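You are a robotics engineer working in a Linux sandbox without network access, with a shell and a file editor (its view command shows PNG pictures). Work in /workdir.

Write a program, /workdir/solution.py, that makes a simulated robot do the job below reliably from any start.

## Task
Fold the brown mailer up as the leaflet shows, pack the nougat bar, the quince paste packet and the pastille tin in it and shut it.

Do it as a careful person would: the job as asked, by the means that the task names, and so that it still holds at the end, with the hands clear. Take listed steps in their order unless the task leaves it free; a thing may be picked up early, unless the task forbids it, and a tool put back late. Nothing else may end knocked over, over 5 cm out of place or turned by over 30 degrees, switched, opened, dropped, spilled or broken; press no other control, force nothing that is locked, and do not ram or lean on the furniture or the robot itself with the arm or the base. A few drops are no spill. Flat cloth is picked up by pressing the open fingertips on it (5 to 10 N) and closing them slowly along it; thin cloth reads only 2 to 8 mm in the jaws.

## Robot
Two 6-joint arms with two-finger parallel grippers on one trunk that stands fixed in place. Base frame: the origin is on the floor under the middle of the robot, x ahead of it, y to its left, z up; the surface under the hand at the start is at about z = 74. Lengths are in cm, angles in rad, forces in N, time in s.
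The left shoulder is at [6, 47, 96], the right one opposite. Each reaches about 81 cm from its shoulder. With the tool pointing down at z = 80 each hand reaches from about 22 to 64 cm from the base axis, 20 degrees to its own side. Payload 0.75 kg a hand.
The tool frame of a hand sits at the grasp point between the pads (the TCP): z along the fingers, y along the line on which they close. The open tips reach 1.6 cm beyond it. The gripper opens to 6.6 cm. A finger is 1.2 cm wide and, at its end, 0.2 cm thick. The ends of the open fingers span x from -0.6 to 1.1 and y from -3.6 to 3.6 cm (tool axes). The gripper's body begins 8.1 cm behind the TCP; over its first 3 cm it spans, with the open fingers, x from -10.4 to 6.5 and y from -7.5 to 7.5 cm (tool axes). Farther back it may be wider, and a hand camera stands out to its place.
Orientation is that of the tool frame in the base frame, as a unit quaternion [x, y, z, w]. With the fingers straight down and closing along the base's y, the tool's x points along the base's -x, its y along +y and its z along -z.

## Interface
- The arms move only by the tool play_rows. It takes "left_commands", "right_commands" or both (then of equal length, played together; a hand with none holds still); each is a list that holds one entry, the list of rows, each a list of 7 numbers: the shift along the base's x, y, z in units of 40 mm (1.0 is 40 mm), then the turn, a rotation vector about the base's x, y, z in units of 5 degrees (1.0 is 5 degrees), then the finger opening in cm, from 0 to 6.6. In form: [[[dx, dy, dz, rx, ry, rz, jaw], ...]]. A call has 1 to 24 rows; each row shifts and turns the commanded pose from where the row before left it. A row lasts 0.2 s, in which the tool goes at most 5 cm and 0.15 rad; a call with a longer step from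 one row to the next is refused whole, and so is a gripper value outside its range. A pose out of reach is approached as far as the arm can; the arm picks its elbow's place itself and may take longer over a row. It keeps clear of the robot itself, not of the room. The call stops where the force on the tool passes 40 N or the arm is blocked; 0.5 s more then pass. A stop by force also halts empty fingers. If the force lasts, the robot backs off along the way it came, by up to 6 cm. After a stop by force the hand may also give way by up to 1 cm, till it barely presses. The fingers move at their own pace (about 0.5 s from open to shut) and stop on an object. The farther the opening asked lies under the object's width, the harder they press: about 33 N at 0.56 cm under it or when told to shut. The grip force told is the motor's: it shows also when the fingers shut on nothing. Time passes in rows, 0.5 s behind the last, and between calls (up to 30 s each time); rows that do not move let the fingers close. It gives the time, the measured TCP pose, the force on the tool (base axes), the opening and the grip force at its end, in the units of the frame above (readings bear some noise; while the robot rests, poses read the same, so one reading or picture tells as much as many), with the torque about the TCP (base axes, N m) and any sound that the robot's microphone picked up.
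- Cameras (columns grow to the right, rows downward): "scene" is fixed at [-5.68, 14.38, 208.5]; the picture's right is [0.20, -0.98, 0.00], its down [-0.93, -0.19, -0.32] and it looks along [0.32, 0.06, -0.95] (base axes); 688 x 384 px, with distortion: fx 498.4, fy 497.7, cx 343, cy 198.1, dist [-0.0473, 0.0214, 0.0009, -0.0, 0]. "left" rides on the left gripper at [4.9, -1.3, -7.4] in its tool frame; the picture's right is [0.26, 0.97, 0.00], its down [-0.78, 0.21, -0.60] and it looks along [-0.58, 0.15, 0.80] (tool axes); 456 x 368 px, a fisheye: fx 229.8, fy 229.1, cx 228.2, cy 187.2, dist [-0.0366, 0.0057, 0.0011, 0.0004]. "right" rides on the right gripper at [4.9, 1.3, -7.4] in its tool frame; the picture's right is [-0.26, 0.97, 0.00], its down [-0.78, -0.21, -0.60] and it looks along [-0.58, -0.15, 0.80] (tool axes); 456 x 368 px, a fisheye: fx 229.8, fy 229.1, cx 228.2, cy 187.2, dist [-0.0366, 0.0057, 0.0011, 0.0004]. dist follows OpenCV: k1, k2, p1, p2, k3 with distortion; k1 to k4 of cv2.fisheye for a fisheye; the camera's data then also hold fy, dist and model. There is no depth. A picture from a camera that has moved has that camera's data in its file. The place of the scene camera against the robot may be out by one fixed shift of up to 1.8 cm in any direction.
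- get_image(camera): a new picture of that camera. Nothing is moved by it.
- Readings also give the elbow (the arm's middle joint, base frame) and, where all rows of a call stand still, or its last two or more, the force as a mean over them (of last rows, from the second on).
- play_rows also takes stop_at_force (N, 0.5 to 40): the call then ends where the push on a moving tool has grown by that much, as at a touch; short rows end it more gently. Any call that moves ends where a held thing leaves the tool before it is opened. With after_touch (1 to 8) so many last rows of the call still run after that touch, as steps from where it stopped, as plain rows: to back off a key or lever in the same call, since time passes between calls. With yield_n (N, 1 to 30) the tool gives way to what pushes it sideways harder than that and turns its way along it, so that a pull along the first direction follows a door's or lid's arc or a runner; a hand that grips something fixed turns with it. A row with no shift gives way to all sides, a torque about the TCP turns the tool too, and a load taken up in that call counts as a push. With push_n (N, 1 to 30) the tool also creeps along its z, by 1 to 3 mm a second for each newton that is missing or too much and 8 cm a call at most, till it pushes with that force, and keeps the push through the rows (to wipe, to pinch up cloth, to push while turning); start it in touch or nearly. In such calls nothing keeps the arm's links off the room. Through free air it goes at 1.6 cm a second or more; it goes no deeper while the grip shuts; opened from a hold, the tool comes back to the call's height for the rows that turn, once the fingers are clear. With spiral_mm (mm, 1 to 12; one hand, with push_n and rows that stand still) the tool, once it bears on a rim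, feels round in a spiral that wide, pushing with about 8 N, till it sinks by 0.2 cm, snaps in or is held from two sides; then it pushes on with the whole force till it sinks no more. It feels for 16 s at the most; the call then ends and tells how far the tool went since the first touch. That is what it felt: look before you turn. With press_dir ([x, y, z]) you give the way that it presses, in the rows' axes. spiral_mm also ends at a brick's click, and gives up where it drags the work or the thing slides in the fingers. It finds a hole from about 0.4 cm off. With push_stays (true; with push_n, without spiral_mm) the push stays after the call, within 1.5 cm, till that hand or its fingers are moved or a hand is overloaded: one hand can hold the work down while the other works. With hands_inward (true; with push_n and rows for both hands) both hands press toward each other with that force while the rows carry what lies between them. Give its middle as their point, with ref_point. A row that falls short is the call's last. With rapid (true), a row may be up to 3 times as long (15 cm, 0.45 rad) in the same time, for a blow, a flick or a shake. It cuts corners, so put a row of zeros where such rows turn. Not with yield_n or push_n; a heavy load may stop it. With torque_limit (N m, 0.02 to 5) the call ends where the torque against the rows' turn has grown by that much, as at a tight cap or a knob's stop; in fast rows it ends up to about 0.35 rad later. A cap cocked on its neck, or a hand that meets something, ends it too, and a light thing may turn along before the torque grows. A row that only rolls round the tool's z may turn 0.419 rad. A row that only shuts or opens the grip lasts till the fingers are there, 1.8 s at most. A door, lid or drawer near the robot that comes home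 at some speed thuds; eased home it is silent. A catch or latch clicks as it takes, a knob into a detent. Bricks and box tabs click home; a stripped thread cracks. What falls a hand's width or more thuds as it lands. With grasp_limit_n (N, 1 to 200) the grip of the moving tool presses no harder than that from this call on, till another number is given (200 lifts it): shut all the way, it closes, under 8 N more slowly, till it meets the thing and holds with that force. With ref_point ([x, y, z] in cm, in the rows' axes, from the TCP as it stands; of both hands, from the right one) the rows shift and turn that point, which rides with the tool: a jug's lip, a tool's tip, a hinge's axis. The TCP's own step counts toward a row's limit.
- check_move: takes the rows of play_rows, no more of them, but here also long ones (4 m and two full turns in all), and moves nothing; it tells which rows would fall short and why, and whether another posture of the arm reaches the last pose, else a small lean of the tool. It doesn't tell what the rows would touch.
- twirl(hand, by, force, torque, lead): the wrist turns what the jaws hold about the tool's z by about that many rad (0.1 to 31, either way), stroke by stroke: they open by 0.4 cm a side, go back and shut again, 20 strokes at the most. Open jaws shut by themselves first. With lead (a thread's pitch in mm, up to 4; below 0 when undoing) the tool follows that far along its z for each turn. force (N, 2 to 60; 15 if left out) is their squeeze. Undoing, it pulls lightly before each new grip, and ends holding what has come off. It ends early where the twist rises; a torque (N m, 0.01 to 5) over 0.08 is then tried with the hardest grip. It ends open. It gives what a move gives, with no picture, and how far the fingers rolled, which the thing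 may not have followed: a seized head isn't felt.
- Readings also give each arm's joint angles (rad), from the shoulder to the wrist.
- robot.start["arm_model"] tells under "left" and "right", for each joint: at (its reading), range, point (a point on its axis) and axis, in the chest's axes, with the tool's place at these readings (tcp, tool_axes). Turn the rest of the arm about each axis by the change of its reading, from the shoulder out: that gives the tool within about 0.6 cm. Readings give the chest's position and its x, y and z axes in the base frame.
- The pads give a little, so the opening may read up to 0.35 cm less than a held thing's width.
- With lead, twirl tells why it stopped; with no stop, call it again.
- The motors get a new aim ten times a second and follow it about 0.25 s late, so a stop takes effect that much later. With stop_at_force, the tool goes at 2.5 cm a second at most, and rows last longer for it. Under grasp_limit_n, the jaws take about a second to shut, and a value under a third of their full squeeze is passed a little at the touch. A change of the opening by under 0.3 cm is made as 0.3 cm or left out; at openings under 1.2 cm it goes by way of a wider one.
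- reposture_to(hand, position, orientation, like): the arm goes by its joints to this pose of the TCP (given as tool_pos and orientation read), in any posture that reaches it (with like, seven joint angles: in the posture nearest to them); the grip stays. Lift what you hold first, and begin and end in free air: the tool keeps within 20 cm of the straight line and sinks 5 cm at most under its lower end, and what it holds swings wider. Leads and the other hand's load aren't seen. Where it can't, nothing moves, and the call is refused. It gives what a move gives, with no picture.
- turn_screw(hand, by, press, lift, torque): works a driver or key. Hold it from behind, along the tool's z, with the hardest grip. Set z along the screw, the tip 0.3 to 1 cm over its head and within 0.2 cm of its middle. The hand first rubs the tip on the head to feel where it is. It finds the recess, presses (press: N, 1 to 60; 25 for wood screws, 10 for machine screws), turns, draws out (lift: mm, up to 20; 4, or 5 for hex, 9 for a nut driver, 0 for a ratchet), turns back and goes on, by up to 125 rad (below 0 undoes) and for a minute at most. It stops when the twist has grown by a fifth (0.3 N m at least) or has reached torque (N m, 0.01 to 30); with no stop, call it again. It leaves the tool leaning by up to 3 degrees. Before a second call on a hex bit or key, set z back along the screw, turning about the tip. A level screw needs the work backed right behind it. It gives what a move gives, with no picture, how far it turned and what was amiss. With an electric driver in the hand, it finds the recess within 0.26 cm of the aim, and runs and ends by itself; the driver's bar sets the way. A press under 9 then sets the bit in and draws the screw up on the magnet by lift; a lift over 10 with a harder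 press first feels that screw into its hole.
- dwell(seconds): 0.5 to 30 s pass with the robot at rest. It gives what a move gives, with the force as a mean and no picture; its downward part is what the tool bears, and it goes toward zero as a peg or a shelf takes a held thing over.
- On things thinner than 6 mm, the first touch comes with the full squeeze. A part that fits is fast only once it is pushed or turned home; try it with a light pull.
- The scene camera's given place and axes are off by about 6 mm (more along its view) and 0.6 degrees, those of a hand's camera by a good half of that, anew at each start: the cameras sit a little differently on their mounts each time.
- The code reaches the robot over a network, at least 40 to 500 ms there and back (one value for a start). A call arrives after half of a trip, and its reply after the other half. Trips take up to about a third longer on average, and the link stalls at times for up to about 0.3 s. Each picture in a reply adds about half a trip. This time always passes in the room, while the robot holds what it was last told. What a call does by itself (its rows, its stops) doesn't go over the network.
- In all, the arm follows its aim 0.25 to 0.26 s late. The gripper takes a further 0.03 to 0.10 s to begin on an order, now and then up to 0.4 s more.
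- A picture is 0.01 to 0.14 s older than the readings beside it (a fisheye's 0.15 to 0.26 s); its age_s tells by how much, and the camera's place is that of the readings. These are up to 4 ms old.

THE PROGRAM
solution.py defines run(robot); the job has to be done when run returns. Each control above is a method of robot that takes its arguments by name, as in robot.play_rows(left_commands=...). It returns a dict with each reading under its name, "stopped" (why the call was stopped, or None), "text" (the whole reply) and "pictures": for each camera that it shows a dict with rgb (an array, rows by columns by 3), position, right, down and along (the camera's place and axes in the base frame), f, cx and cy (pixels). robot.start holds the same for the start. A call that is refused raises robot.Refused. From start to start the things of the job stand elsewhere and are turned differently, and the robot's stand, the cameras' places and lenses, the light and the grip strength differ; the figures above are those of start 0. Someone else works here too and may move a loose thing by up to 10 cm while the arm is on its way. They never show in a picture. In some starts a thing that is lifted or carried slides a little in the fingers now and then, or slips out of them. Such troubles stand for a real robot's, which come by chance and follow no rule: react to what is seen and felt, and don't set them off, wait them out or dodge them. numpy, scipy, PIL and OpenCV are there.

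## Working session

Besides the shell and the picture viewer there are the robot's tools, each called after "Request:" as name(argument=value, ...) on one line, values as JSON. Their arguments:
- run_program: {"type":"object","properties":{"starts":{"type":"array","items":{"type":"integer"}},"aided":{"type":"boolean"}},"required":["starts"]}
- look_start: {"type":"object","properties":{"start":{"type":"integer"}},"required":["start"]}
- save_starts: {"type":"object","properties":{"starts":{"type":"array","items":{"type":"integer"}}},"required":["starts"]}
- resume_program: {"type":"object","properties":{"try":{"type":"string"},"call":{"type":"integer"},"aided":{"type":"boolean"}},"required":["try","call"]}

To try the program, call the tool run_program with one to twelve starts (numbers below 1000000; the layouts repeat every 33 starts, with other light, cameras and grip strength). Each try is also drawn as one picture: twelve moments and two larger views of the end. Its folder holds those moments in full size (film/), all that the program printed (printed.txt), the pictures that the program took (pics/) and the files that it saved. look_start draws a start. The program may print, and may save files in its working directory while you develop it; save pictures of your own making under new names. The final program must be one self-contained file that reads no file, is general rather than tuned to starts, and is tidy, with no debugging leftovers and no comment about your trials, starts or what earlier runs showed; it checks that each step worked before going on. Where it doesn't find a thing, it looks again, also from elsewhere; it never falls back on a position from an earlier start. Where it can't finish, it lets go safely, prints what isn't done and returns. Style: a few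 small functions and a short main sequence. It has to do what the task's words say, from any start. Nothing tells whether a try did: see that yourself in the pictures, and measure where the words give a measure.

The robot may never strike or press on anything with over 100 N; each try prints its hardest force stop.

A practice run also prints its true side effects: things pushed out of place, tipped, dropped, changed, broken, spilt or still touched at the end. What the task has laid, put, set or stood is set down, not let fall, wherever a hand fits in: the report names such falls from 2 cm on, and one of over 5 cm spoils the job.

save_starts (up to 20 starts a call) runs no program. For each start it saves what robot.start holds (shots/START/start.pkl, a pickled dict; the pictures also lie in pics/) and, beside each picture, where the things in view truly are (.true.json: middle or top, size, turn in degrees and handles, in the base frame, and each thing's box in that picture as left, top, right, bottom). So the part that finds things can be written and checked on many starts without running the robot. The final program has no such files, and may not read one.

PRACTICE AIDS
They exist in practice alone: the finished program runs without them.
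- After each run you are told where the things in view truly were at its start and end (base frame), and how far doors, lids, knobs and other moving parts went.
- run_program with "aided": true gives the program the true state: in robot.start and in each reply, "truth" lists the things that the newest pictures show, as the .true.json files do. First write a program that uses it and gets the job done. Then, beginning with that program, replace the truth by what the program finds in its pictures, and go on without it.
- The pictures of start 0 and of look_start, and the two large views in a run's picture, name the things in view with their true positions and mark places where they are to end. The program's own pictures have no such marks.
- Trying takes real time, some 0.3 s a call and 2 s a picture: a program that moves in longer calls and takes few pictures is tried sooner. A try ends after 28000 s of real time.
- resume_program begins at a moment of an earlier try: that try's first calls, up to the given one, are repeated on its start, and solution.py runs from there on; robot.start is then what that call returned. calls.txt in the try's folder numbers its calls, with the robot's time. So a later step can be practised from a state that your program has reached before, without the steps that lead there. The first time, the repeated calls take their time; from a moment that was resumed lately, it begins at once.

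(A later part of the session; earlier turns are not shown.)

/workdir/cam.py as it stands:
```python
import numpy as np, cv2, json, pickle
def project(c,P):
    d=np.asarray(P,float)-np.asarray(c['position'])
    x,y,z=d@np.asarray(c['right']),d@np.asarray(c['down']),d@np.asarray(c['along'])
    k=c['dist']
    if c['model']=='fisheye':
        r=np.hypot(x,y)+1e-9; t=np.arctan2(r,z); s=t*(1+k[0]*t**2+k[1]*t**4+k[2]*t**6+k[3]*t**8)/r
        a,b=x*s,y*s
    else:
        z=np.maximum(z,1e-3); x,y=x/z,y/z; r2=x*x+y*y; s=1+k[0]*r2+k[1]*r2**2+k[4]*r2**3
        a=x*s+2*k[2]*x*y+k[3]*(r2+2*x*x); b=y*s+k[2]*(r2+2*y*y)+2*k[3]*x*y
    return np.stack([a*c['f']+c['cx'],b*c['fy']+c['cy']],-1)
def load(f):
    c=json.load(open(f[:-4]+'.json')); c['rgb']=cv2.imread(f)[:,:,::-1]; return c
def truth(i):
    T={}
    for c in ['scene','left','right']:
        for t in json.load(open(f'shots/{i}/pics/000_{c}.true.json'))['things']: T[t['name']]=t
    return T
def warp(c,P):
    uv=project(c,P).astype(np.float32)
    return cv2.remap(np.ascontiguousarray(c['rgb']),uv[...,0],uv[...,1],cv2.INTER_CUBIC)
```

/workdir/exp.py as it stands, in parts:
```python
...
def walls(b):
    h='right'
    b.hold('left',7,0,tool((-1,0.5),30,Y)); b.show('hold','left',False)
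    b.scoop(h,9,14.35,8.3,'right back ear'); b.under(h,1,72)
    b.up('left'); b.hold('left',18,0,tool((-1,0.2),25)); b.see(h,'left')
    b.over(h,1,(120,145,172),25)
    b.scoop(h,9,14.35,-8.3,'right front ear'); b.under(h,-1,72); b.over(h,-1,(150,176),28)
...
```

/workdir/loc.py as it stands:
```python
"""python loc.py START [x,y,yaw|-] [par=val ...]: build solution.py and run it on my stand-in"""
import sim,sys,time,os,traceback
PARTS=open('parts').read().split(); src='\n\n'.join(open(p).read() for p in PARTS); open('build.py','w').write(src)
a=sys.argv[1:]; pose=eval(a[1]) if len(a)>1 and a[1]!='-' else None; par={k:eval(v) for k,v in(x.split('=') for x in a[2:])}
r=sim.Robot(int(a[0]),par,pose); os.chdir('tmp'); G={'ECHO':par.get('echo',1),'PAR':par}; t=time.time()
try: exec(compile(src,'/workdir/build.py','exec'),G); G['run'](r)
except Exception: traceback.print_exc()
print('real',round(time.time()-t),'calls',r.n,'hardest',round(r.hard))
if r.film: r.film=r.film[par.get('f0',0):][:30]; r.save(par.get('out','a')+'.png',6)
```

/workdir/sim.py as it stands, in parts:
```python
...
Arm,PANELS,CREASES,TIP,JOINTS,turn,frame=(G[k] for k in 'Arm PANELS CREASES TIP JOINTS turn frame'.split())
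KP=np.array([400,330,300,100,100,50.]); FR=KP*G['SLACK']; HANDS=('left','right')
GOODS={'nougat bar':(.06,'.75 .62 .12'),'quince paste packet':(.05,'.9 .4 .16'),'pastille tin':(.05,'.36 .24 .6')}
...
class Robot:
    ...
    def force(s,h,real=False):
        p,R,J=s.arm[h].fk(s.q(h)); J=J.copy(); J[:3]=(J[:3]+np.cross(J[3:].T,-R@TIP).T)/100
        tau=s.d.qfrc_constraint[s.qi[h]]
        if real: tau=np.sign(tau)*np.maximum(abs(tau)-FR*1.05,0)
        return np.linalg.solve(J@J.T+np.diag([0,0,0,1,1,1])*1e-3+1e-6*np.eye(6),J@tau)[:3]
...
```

```bash
cd /workdir && sed -i 's/KP=np.array(\[400,330,300,100,100,50.\])/KP=np.array([350,265,227,60,60,30.])/; s/if real: tau=np.sign(tau)\*np.maximum(abs(tau)-FR\*1.05,0)/tau=np.sign(tau)*np.maximum(abs(tau)-FR*1.05,0)+(0 if real else .7*np.clip(tau,-FR,FR))/' sim.py && python loc.py 0 35,0,-90 | head -60
```

```text
calib 1069 [ 35.05  -0.03  74.   -90.01] [ 0.05  0.16 -0.03  0.06 -0.69  0.34] [ 0.49  0.35 -0.37 -0.76 -0.81  0.07]
   !! call 12: left out of reach [ 0.91  0.61  1.94  0.9   0.13 -3.06]
TEXT ['out of reach']
STOP []
hold l [6.9 0.1 0.4] e [0. 0. 0.] F [ 1. -0. -1.] box[-0.   0.1 -0. ] 
  look 147 [ 35.18  -0.19  73.99 -89.97]
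down r [13.4  8.2  1.7] e [-0.  -0.1  0.4] F [ 10. -15.  17.] box[ 0.1 -0.1  0. ] 
in r [12.5  8.5  1.7] e [0.4 0.2 0.2] F [15. -8. 13.] box[ 0.1 -0.1  0. ] 
scoop 15 r [9.3 8.3 3.7] e [-2.7  0.  -0. ] F [ 1.  1. -7.] box[ 0.4 -2.5 -0.7] Rbe=13
scoop 32 r [6.5 8.4 5.4] e [-4.9  0.1  0.3] F [ 3. -2. -4.] box[ 0.4 -2.5 -0.7] Rbe=13
scoop 50 r [3.  8.7 8. ] e [-7.3  0.4  1.7] F [ 10. -11.   5.] box[ 0.4 -2.5 -0.7] Rbe=13
off r [14.4  8.3  4.6] e [0. 0. 0.] F [-7. 10. -7.] box[ 0.4 -2.5 -0.7] Rbe=13
under r [7.7 9.8 2.9] e [ 0. -0. -0.] F [  8. -10.   8.] box[ 0.4 -2.5 -0.7] Rbe=17
lift r [7.7 9.8 4.5] e [ 0. -0. -0.] F [-5. 11. -8.] box[ 0.4 -2.5 -0.7] Rbe=31
in r [5.2 9.7 4.7] e [ 0.  0. -0.] F [  9. -11.   7.] box[ 0.6 -3.9 -1.8] Rbe=42
raised r [5.2 7.1 6.9] e [ 0.  0. -0.] F [-6. 12. -7.] box[ 1.2 -4.2 -0.1] Rbe=60
rest r [13.9 10.   4.1] e [-0.  0. -0.] F [-6. 10. -8.] box[ 0.9 -4.4 -1.4] Rbe=34
  look 83 [ 34.56  -0.02  73.95 -89.39]
behind r [ 7.3 10.1  1.7] e [-0.  0.  0.] F [  9. -12.   8.] box[ 0.2 -4.1 -0.7] Rbe=52
to 120 r [7.3 3.8 4.4] e [-0.  0. -0.] F [-5. 12. -8.] box[ 0.2 -4.1 -0.7] Rbe=36
rest r [7.3 9.7 2.4] e [-0. -0.  0.] F [  8. -12.   8.] box[ 0.2 -4.1 -0.7] Rbe=29
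to 145 r [7.3 2.2 3.2] e [-0. -0. -0.] F [-6. 11. -8.] box[ 0.2 -4.1 -0.7] Rbe=29
rest r [7.3 9.1 3.2] e [ 0.  0. -0.] F [  6. -13.   8.] box[ 0.2 -4.1 -0.7] Rbe=29
to 172 r [7.3 1.2 1.3] e [ 0. -0. -0.] F [2. 1. 7.] box[ 0.2 -4.1 -0.7] Rbe=29
rest r [7.3 8.3 3.9] e [ 0. -0. -0.] F [  5. -12.   8.] box[ 0.2 -4.1 -0.7] Rbe=29
out r [19.   8.3  9.9] e [-0.  0.  0.] F [-5. 12. -7.] box[ 0.2 -4.1 -0.7] Rbe=29
  look 66 [ 34.57   0.08  73.94 -89.  ]
down r [13.5 -8.4  1.8] e [ 0.  -0.1  0.5] F [15. -6. 34.] box[ 0.2 -4.  -0.3] Rbe=29
   !! call 57: force in row 0
STOP force in row 0
in r [12.4 -8.4  2.1] e [-1.1 -0.1  0.3] F [ 7. -3.  8.] box[ 0.2 -4.  -0.3] Rbe=29
scoop 15 r [ 7.1 -8.2  3.9] e [-4.9  0.1  0.2] F [ 4. -0. -6.] box[ 0.2 -4.  -0.3] Rbe=29
scoop 32 r [ 4.3 -8.2  5.3] e [-7.   0.1  0.2] F [ 3.  0. -5.] box[ 0.2 -4.  -0.3] Rbe=29
scoop 50 r [ 0.8 -8.   7.5] e [-9.5  0.3  1.3] F [10. -4.  5.] box[ 0.2 -4.  -0.3] Rbe=29
off r [14.4 -8.3  4.6] e [-0.  0.  0.] F [ -9.   6. -10.] box[ 0.2 -4.  -0.3] Rbe=29
  look 72 [ 34.57   0.19  73.93 -88.7 ]
down r [13.5 -8.3  1.8] e [ 0.  -0.   0.5] F [15. -6. 34.] box[ 0.2 -3.9  0. ] Rbe=29
   !! call 68: force in row 0
STOP force in row 0
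in r [13.5 -8.3  1.8] e [0. 0. 0.] F [-0. -0.  0.] box[ 0.2 -3.9  0. ] Rbe=29
scoop 15 r [11.3 -8.3  3.5] e [ 0. -0. -0.] F [  2.   1. -11.] box[ 0.2 -3.9  0. ] Rbe=29
scoop 32 r [10.8 -8.3  4.7] e [ 0. -0. -0.] F [  2.   2. -10.] box[ 0.2 -3.9  0. ] Rbe=29
scoop 55 r [ 9.6 -8.3  5.9] e [ 0. -0. -0.] F [  1.   2. -10.] box[ 0.2 -3.9  0. ] Rbe=29
off r [14.4 -8.3  4.6] e [ 0. -0.  0.] F [-2. -1. 11.] box[ 0.2 -3.9  0. ] Rbe=29
  look 82 [ 34.55   0.39  73.95 -88.86]
down r [13.1 -8.3  1.2] e [ 0.  -0.   0.4] F [15. -4. 29.] box[ 0.1 -3.7 -0.1] Rbe=29
   !! call 78: force in row 1
STOP force in row 1
FAILED too many stops
time 156.3
real 35 calls 78 hardest 44
```

```bash
cd /workdir && sed -i "s/b.hold('left',7,0,tool((-1,0.5),30,Y))/b.hold('left',7,-1,tool((-1,0.3),10,Y))/; s/b.hold('left',18,0,tool((-1,0.2),25))/b.hold('left',19.5,0,tool((-1,-0.3),12))/" exp.py && python loc.py 0 35,0,-90 | head -60
```

```text
calib 1069 [ 35.05  -0.03  74.   -90.01] [ 0.05  0.16 -0.03  0.06 -0.69  0.34] [ 0.49  0.35 -0.37 -0.76 -0.81  0.07]
hold l [ 6.8 -0.9  0.3] e [-0.2  0.1 -0.4] F [ 16. -10.  27.] box[ 0.1  0.1 -0. ] 
  look 147 [ 35.13  -0.13  73.99 -90.  ]
down r [13.4  8.3  1.7] e [ 0.  -0.   0.4] F [ 10. -14.  16.] box[ 0. -0. -0.] 
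in r [12.5  8.5  1.7] e [0.3 0.2 0.2] F [12. -8. 12.] box[ 0. -0.  0.] 
scoop 15 r [12.   8.5  3.6] e [ 0.   0.2 -0.1] F [ 7.  1. -6.] box[ 0.  -0.  -0.2] Rbe=21
scoop 32 r [10.9  8.6  5.4] e [-0.5  0.3  0.4] F [ 6.  1. -3.] box[ 0.  -0.  -0.3] Rbe=44
scoop 50 r [8.3 8.4 7.1] e [-2.   0.1  0.8] F [ 5. -4. -1.] box[ 0.  -0.  -0.3] Rbe=39
off r [14.4  8.3  4.6] e [0. 0. 0.] F [-1. -1.  8.] box[ 0.  -0.  -0.3] Rbe=39
under r [7.7 9.8 2.9] e [-0. -0. -0.] F [  8. -11.   8.] box[ 0.  -0.  -0.3] Rbe=39
lift r [7.7 9.8 4.4] e [ 0.  -0.  -0.1] F [-5. 11. -8.] box[ 0.  -0.  -0.3] B=2 lid=-3 Rbe=64
in r [5.3 9.7 4.6] e [ 0.1  0.  -0.1] F [ 10. -11.   7.] box[ 0.  -0.  -0.3] lid=-2 Rbe=132
raised r [5.2 7.1 6.9] e [ 0.  0. -0.] F [-6. 12. -7.] box[ 0.  -0.  -0.3] lid=-2 Rbe=112
rest r [13.9 10.   4.1] e [-0.  0. -0.] F [-6. 10. -8.] box[ 0.  -0.  -0.3] Rbe=71
  look 318 [ 35.02   0.08  73.97 -89.94]
behind r [ 7.4 10.1  1.6] e [ 0.1  0.  -0. ] F [  9. -11.   8.] box[ 0. -0. -0.] Rbe=145
to 120 r [7.3 3.8 4.4] e [-0.  0. -0.] F [-5. 12. -8.] box[ 0. -0.  0.] Rbe=77
rest r [7.2 9.9 2.5] e [-0.1  0.2  0.2] F [ 7. -9.  7.] box[-1.9 -0.  -5.4] Rbe=40
to 145 r [7.3 2.2 3.2] e [-0. -0. -0.] F [-6. 11. -8.] box[-1.9 -0.  -5.4] Rbe=67
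rest r [7.3 9.2 3.5] e [0.  0.1 0.3] F [  8. -14.  10.] box[ -3.5  -0.1 -10.1] Rbe=55
to 172 r [7.3 1.1 1.3] e [ 0. -0. -0.] F [2. 1. 7.] box[ -3.5  -0.1 -10.2] Rbe=67
rest r [7.3 8.3 3.9] e [-0. -0. -0.] F [  6. -13.   8.] box[ -3.6  -0.1 -10.2] Rbe=68
out r [19.   8.3  9.9] e [-0.  0.  0.] F [-5. 12. -7.] box[ -3.6  -0.1 -10.3] Rbe=68
  look 42 [ 35.21  -0.02  73.97 -89.71]
down r [13.4 -8.4  1.8] e [-0.  -0.1  0.4] F [11. -7. 30.] box[ -3.4  -0.2 -10.1] Rbe=68
   !! call 57: force in row 1
STOP force in row 1
in r [13.4 -8.4  1.7] e [-0.  0.  0.] F [12.  2.  3.] box[ -3.4  -0.2 -10.1] Rbe=68
scoop 15 r [ 8.4 -8.3  3.6] e [-3.6  0.  -0.1] F [  2.   1. -10.] box[ -3.4  -0.2 -10.1] Rbe=68
scoop 32 r [ 5.6 -8.2  5. ] e [-5.8  0.1 -0. ] F [ 2.  1. -8.] box[ -3.4  -0.2 -10.1] Rbe=68
scoop 50 r [ 2.1 -8.1  7.2] e [-8.2  0.2  0.9] F [ 8. -3.  2.] box[ -3.4  -0.2 -10.1] Rbe=68
off r [14.4 -8.3  4.6] e [-0.  0.  0.] F [ -9.   6. -10.] box[ -3.4  -0.2 -10.1] Rbe=68
  look 40 [ 35.21  -0.07  73.98 -89.44]
down r [13.4 -8.3  1.7] e [-0.  -0.   0.4] F [13. -6. 31.] box[-3.4 -0.3 -9.9] Rbe=68
   !! call 68: force in row 1
STOP force in row 1
in r [13.4 -8.3  1.7] e [0. 0. 0.] F [-0.  0.  0.] box[-3.4 -0.3 -9.9] Rbe=68
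scoop 15 r [11.3 -8.3  3.5] e [ 0. -0. -0.] F [  2.   1. -11.] box[-3.4 -0.3 -9.9] Rbe=68
scoop 32 r [10.8 -8.3  4.7] e [ 0. -0. -0.] F [  2.   2. -10.] box[-3.4 -0.3 -9.9] Rbe=68
scoop 55 r [ 9.6 -8.3  5.9] e [ 0. -0. -0.] F [  1.   2. -10.] box[-3.4 -0.3 -9.9] Rbe=68
off r [14.4 -8.3  4.6] e [ 0.  0. -0.] F [-2. -1. 11.] box[-3.4 -0.3 -9.9] Rbe=68
  look 90 [ 35.75   1.12  74.03 -87.78]
down r [13.2 -8.5  1.1] e [ 0.1 -0.2  0.3] F [ 14. -13.  22.] box[-2.8  0.9 -8.2] Rbe=68
   !! call 78: force in row 1
STOP force in row 1
in r [12.1 -8.4  1.5] e [-1.   0.1  0.4] F [ 9. -6.  7.] box[-2.8  0.9 -8.2] Rbe=68
scoop 15 r [ 6.1 -8.   4.6] e [-5.5  0.3  1.4] F [11. -6.  6.] box[-2.8  0.9 -8.2] Rbe=68
scoop 32 r [ 3.4 -8.   6. ] e [-7.6  0.3  1.5] F [12. -6.  5.] box[-2.8  0.9 -8.2] Rbe=68
scoop 50 r [ 0.2 -8.1  7.3] e [-9.8  0.2  1.5] F [13. -6.  5.] box[-2.8  0.9 -8.2] Rbe=68
off r [14.  -8.1  4.1] e [-0.1  0.2  0. ] F [-10.   7.  -7.] box[-2.8  0.9 -8.2] Rbe=68
   !! call 86: right fast joints [ 0.73  0.32  2.25 -0.7   0.    1.54]
   !! call 86: right fast joints [ 0.73  0.33  2.26  0.03 -0.03  0.81]
  look 78 [ 36.15   1.47  74.09 -86.47]
down r [13.5 -8.3  2.7] e [ 0.  -0.   0.3] F [  7. -11.  19.] box[-2.5  1.3 -6.9] Rbe=68
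   !! call 89: force in row 2
STOP force in row 2
FAILED too many stops
time 180.5
real 118 calls 89 hardest 48
```

```bash
cd /workdir && ls && cat parts && wc -l *.py
```

```text
build.py
cam.py
comp.py
dev.py
exp.py
fake.py
fing.py
fing2.py
fing3.py
fitfric.py
fitk.py
hands.py
kin.py
lib0.py
loc.py
log.txt
mont.py
motion.py
parts
pics
pnp.py
prim.py
runs
shots
sim.py
solution.py
start0
tmp
top.py
vision.py
vt.py
motion.py vision.py hands.py dev.py exp.py
   626 build.py
    22 cam.py
    25 comp.py
    44 dev.py
    53 exp.py
    37 fake.py
    25 fing.py
    43 fing2.py
    11 fing3.py
    22 fitfric.py
    17 fitk.py
    92 hands.py
    25 kin.py
    80 lib0.py
     9 loc.py
    15 mont.py
   201 motion.py
    51 pnp.py
    36 prim.py
   161 sim.py
   331 solution.py
    12 top.py
   228 vision.py
    22 vt.py
  2188 total
```

```bash
cd /workdir && cat motion.py hands.py
```

```text
import numpy as np
import cv2
from scipy.optimize import least_squares
from scipy.spatial.transform import Rotation as Rot

X, Y, Z = np.eye(3)
HANDS = ('left', 'right')
JOINTS = [0, 1, 3, 4, 5, 6]                 # the readings list one joint that is fixed
TIP = np.array([0.4, 0.0, 1.55])            # middle of the fingers' ends, in tool axes
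SLACK = np.array([0.003, 0.016, 0.008, 0.002, 0.005, 0.002])   # lag of each joint by friction, rad


class Failed(Exception):
    pass


def unit(v):
    return np.asarray(v, float) / np.linalg.norm(v)


def turn(axis, deg):
    return cv2.Rodrigues(unit(axis) * np.radians(deg))[0]


def frame(z, y):
    z = unit(z)
    y = unit(y - z * np.dot(y, z))
    return np.column_stack([np.cross(y, z), y, z])


def rotvec(R):
    return Rot.from_matrix(R).as_rotvec()


class Arm:
    """Kinematics of one arm, and what it was last told."""

    def __init__(self, start, hand):
        model, chest = start['arm_model'][hand], np.array(start['chest position'])
        self.q0 = np.array(model['at'])[JOINTS]
        self.range = np.array(model['range'])[JOINTS]
        self.points = np.array(model['point'])[JOINTS] + chest
        self.axes = np.array([unit(model['axis'][j]) for j in JOINTS])
        self.cross = [np.cross(np.eye(3), a) for a in self.axes]
        self.R0 = Rot.from_matrix(np.array(model['tool_axes']).T).as_matrix()
        self.tip0 = np.array(model['tcp']) + chest + self.R0 @ TIP
        self.hand = hand
        self.zero = np.zeros(6)             # true joint angles less their readings
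        self.sag = np.zeros(6)              # command less reading, apart from friction
        self.way = np.zeros(6)              # the way each joint last turned
        self.crept = False                  # force control has shifted the command
        self.read(start)
        self.told = self.q.copy()
        self.aim = self.pose()
        self.jaw = min(6.6, self.opening)

    def read(self, reply):
        R = Rot.from_quat(reply[self.hand + '_orientation']).as_matrix()
        q = np.array(reply[self.hand + '_joint angles'])[JOINTS]
        self.q = self.ik(reply[self.hand + '_tool_pos'] + R @ TIP, R, q)[0] if abs(q[4]) > 0.3 else q
        self.opening = reply[self.hand + '_opening']
        self.force = np.array(reply[self.hand + '_force'])

    def fk(self, q):
        R, t, points, axes = np.eye(3), np.zeros(3), [], []
        for a, K, p, d in zip(self.axes, self.cross, self.points, q - self.q0):
            points.append(R @ p + t)
            axes.append(R @ a)
            step = np.eye(3) + np.sin(d) * K + (1 - np.cos(d)) * K @ K
            t, R = t + R @ (p - step @ p), R @ step
        tip, axes = R @ self.tip0 + t, np.array(axes)
        return tip, R @ self.R0, np.vstack([np.cross(axes, tip - np.array(points)).T, axes.T])

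    def ik(self, tip, R, q):
        for _ in range(60):
            p, S, J = self.fk(q)
            miss = np.r_[tip - p, 20 * rotvec(R @ S.T)]
            if np.abs(miss).max() < 2e-3:
                break
            J[3:] *= 20
            d = np.linalg.solve(J.T @ J + 0.05 * np.eye(6), J.T @ miss)
            q = q + d * min(1, 0.3 / np.abs(d).max())
        return q, np.abs(miss).max()

    def posture(self, tip, R):
        """Joint angles for a pose, with the forearm rolled least; None if it is out of reach."""
        found = []
        for pitch, roll in ((1.2, 0), (1.2, 2), (1.2, -2), (-0.6, 0), (-0.6, 2), (-0.6, -2)):
            q, miss = self.ik(tip, R, np.array([0.8, 0.5, 1.3, 0, pitch, roll]))
            q = (q + np.pi) % (2 * np.pi) - np.pi
            if miss < 0.1 and self.allows(q, 0.03):
                if abs(q[3]) < 1.5:
                    return q
                found.append(q)
        return min(found, key=lambda q: abs(q[3]), default=None)

    def allows(self, q, margin=0):
        return np.all(q - self.zero > self.range[:, 0] + margin) and np.all(q - self.zero < self.range[:, 1] - margin)

    def pose(self):
        return self.fk(self.q + self.zero)[:2]

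    def commands(self, poses, lead=True):
        """Joint commands that lead the soft, rubbing joints through these true poses."""
        q, mark, out = self.q + self.zero, self.q + self.zero, []
        for tip, R, _ in poses:
            q, miss = self.ik(tip, R, q)
            if miss > 0.3 or not self.allows(q):
                raise Failed(f'the {self.hand} hand cannot reach {np.round(tip)} {miss:.1f} {q.round(2)}')
            moved = (np.abs(q - mark) > 0.003) & lead
            self.way = np.where(moved, np.sign(q - mark), self.way)
            mark = np.where(moved, q, mark)
            out.append((q - self.zero + self.sag + SLACK * self.way, self.way))
        return out


def spread(paths, step, angle):
    """Cut the hands' paths of (tip, R, jaw) into common steps."""
    n = max(map(len, paths.values()))
    paths = {h: p + [p[-1]] * (n - len(p)) for h, p in paths.items()}
    out = {h: [] for h in paths}
    for k in range(1, n):
        legs = {h: (p[k][0] - p[k - 1][0], rotvec(p[k][1] @ p[k - 1][1].T)) for h, p in paths.items()}
        m = int(max(max(np.linalg.norm(d) / step, np.linalg.norm(w) / angle) for d, w in legs.values()) + 0.999) or 1
        for h, (d, w) in legs.items():
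            tip, R, jaw = paths[h][k - 1]
            out[h] += [(tip + d * t, Rot.from_rotvec(w * t).as_matrix() @ R, jaw * (1 - t) + paths[h][k][2] * t)
                       for t in np.arange(1, m + 1) / m]
    return out


class Body:
    """Both arms, moved by the true poses of their fingertips."""

    def __init__(self, robot):
        self.robot = robot
        self.arm = {h: Arm(robot.start, h) for h in HANDS}
        self.heard = ''

    def note(self, reply):
        for arm in self.arm.values():
            arm.read(reply)
        self.heard += reply['text']

    def move(self, paths, step=2.5, angle=0.11, rest=0, free=False, lead=True, **force):
        """Take each hand through its waypoints (tip, R, jaw); None or a missing item stays as it was."""
        full = {}
        for h, path in paths.items():
            full[h] = [(*self.arm[h].aim, self.arm[h].jaw)]
            for point in path:
                point = tuple(point) + (None,) * (3 - len(point))
                full[h].append(tuple(a if b is None else b for a, b in zip(full[h][-1], point)))
        poses = {h: p + p[-1:] * rest for h, p in spread(full, step, angle).items()}
        plan = {h: self.arm[h].commands(p, lead) for h, p in poses.items()}
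        before = {h: self.arm[h].q for h in paths}
        rows = {h: self.rows(self.arm[h], plan[h], poses[h]) for h in paths}
        for k in range(0, len(next(iter(rows.values()))), 24):
            reply = self.robot.play_rows(**{h + '_commands': [r[k:k + 24]] for h, r in rows.items()}, **force)
            self.note(reply)
            if reply['stopped'] or 'out of reach' in reply['text']:
                for h in paths:
                    arm = self.arm[h]
                    arm.told, arm.aim, arm.way = arm.q.copy(), arm.pose(), np.zeros(6)
                    arm.crept = False
                print('STOP', reply['stopped'] or [v for k, v in reply.items() if 'reach' in k])
                return False
        for h in paths:
            arm = self.arm[h]
            arm.told, arm.aim, arm.jaw = plan[h][-1][0], poses[h][-1][:2], poses[h][-1][2]
            arm.crept |= 'push_n' in force
            if free and arm.crept:
                arm.told, arm.aim, arm.crept = arm.q + arm.sag + SLACK * arm.way, arm.pose(), False
            elif free:
                lag = arm.told - arm.q
                sliding = (arm.q - before[h]) * arm.way > 0.002
                arm.sag = np.where(sliding, lag - SLACK * arm.way, np.clip(arm.sag, lag - SLACK, lag + SLACK))
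        return True

    def swing(self, hand, tip, R):
        """Waypoints to a pose by way of the joints, so that the wrist turns the way it can."""
        arm = self.arm[hand]
        q0, q1 = arm.q + arm.zero, arm.posture(tip, R)
        if q1 is None:
            raise Failed(f'the {hand} hand cannot reach {np.round(tip)}')
        path = []
        for t in np.linspace(0, 1, int(np.abs(q1 - q0).max() / 0.1) + 2)[1:]:
            p, S, _ = arm.fk(q0 + t * (q1 - q0))
            path.append((np.r_[p[:2], max(p[2], arm.aim[0][2] * (1 - t) + tip[2] * t)], S))
        return path

    @staticmethod
    def rows(arm, plan, poses):
        rows, (p0, R0, _) = [], arm.fk(arm.told)
        for (q, _), (_, _, jaw) in zip(plan, poses):
            p, R, _ = arm.fk(q)
            shift, spin = (p - R @ TIP) - (p0 - R0 @ TIP), rotvec(R @ R0.T)
            cut = min(1, 4.9 / (np.linalg.norm(shift) + 1e-9), 0.148 / (np.linalg.norm(spin) + 1e-9))
            rows.append([float(v) for v in (*shift * cut / 4, *np.degrees(spin) * cut / 5, np.clip(jaw, 0, 6.6))])
            R1 = Rot.from_rotvec(spin * cut).as_matrix() @ R0
            p0, R0 = p0 - R0 @ TIP + shift * cut + R1 @ TIP, R1
        return rows
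SIDE = {'left': -1, 'right': 1}
OTHER = {'left': 'right', 'right': 'left'}


def tool(lean, tilt, eye=-Y):
    """Tool axes: the fingers lean `tilt` degrees off the vertical toward `lean`, the camera is on the side `eye`."""
    z = unit([*lean, 0]) * np.sin(np.radians(tilt)) - Z * np.cos(np.radians(tilt))
    return frame(z, np.cross(z, eye))


def polar(r, deg):
    return r * np.array([np.cos(np.radians(deg)), np.sin(np.radians(deg))])


def finger(point, R, jaw, side):
    """The waypoint that puts the tip of the finger toward `side` on a point."""
    return np.asarray(point, float) - R[:, 1] * np.sign(R[:, 1] @ side) * jaw / 2, R, jaw


class Hands(Body):
    """Moves in the mailer's frame. Points are given for the right hand, and mirrored for the left."""

    def __init__(self, robot):
        super().__init__(robot)
        self.x = unknown()
        for hand, arm in self.arm.items():
            self.x[hand + ' mount'] = camera_mount([View(hand, robot.start['pictures'][hand], arm)])

    def axes(self, hand):
        return turn(Z, self.x['pose'][3]) * [SIDE[hand], 1, 1]

    def at(self, hand):
        return (self.arm[hand].pose()[0] - self.x['pose'][:3]) @ self.axes(hand)

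    def aim(self, hand):
        return (self.arm[hand].aim[0] - self.x['pose'][:3]) @ self.axes(hand)

    def placed(self, hand, path):
        B, out = self.axes(hand), []
        for p, R, jaw in (tuple(w) + (None,) * (3 - len(w)) for w in path):
            out.append((None if p is None else self.x['pose'][:3] + B @ p,
                        None if R is None else B @ R * [1, SIDE[hand], 1], jaw))
        return out

    def go(self, hand, *path, **how):
        if 'press_dir' in how:
            how['press_dir'] = [float(v) for v in self.axes(hand) @ how['press_dir']]
        return self.move({hand: self.placed(hand, path)}, **how)

    def fly(self, hand, first, *path):
        """A quick move through free air."""
        tip, R, jaw = self.placed(hand, [first])[0]
        way = [(*w, jaw) for w in self.swing(hand, tip, R)] + self.placed(hand, path)
        return self.move({hand: way}, step=4, angle=0.14, free=True)

    def view(self, camera):
        reply = self.robot.get_image(camera=camera)
        self.note(reply)
        return View(camera, reply['pictures'][camera], self.arm.get(camera))

    def look(self, cameras, creases={}, shift=0.7):
        views = [self.view(c) for c in cameras]
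        self.x, support = fit(views, self.x, {'pose': [shift, shift, 0.1, 3 * shift], **creases})
        return support

    def calibrate(self):
        """Find the joints' offsets from pictures of the flat blank."""
        views = []
        for point, R in (((13, -3, 12), tool((-1, 0), 5)), ((17, 6, 7), tool((-1, 0), 40)),
                         ((14, 0, 10), tool((-1, 0.5), 15, (1, 0, 0)))):
            self.move({h: [(*w, 6.6) for w in self.swing(h, *self.placed(h, [(point, R)])[0][:2])] for h in HANDS},
                      step=4, angle=0.14, rest=1, free=True)
            views += [self.view(h) for h in HANDS]
        for hand in HANDS:
            self.x[hand + ' mount'] = camera_mount([v for v in views if v.name == hand])
        self.x, support = fit(views, self.x, {'pose': [1, 1, 0.001, 2], 'left joints': 0.03, 'right joints': 0.03},
                              (30, 20, 12, 6, 3, 2.5))
        for hand, arm in self.arm.items():
            arm.zero = self.x[hand + ' joints']
            arm.aim = arm.pose()
        return support

    def hold(self, hand, u, v, R, force=20):
        """Press the card on the table with the fingertips, and keep it so."""
        self.fly(hand, ((u, v, 9), R, 0))
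        self.go(hand, ((u, v, 0.7),), free=True, rest=1)
        self.go(hand, (None,), rest=5, push_n=force, press_dir=-Z, push_stays=True)

    def up(self, hand, by=(0, 0, 9)):
        start = self.aim(hand)
        self.go(hand, (start + 3 * unit(by),), step=0.7, free=True)
        self.go(hand, (np.r_[start[:2], self.aim(hand)[2] - 3 * unit(by)[2]] + by,), free=True)
```

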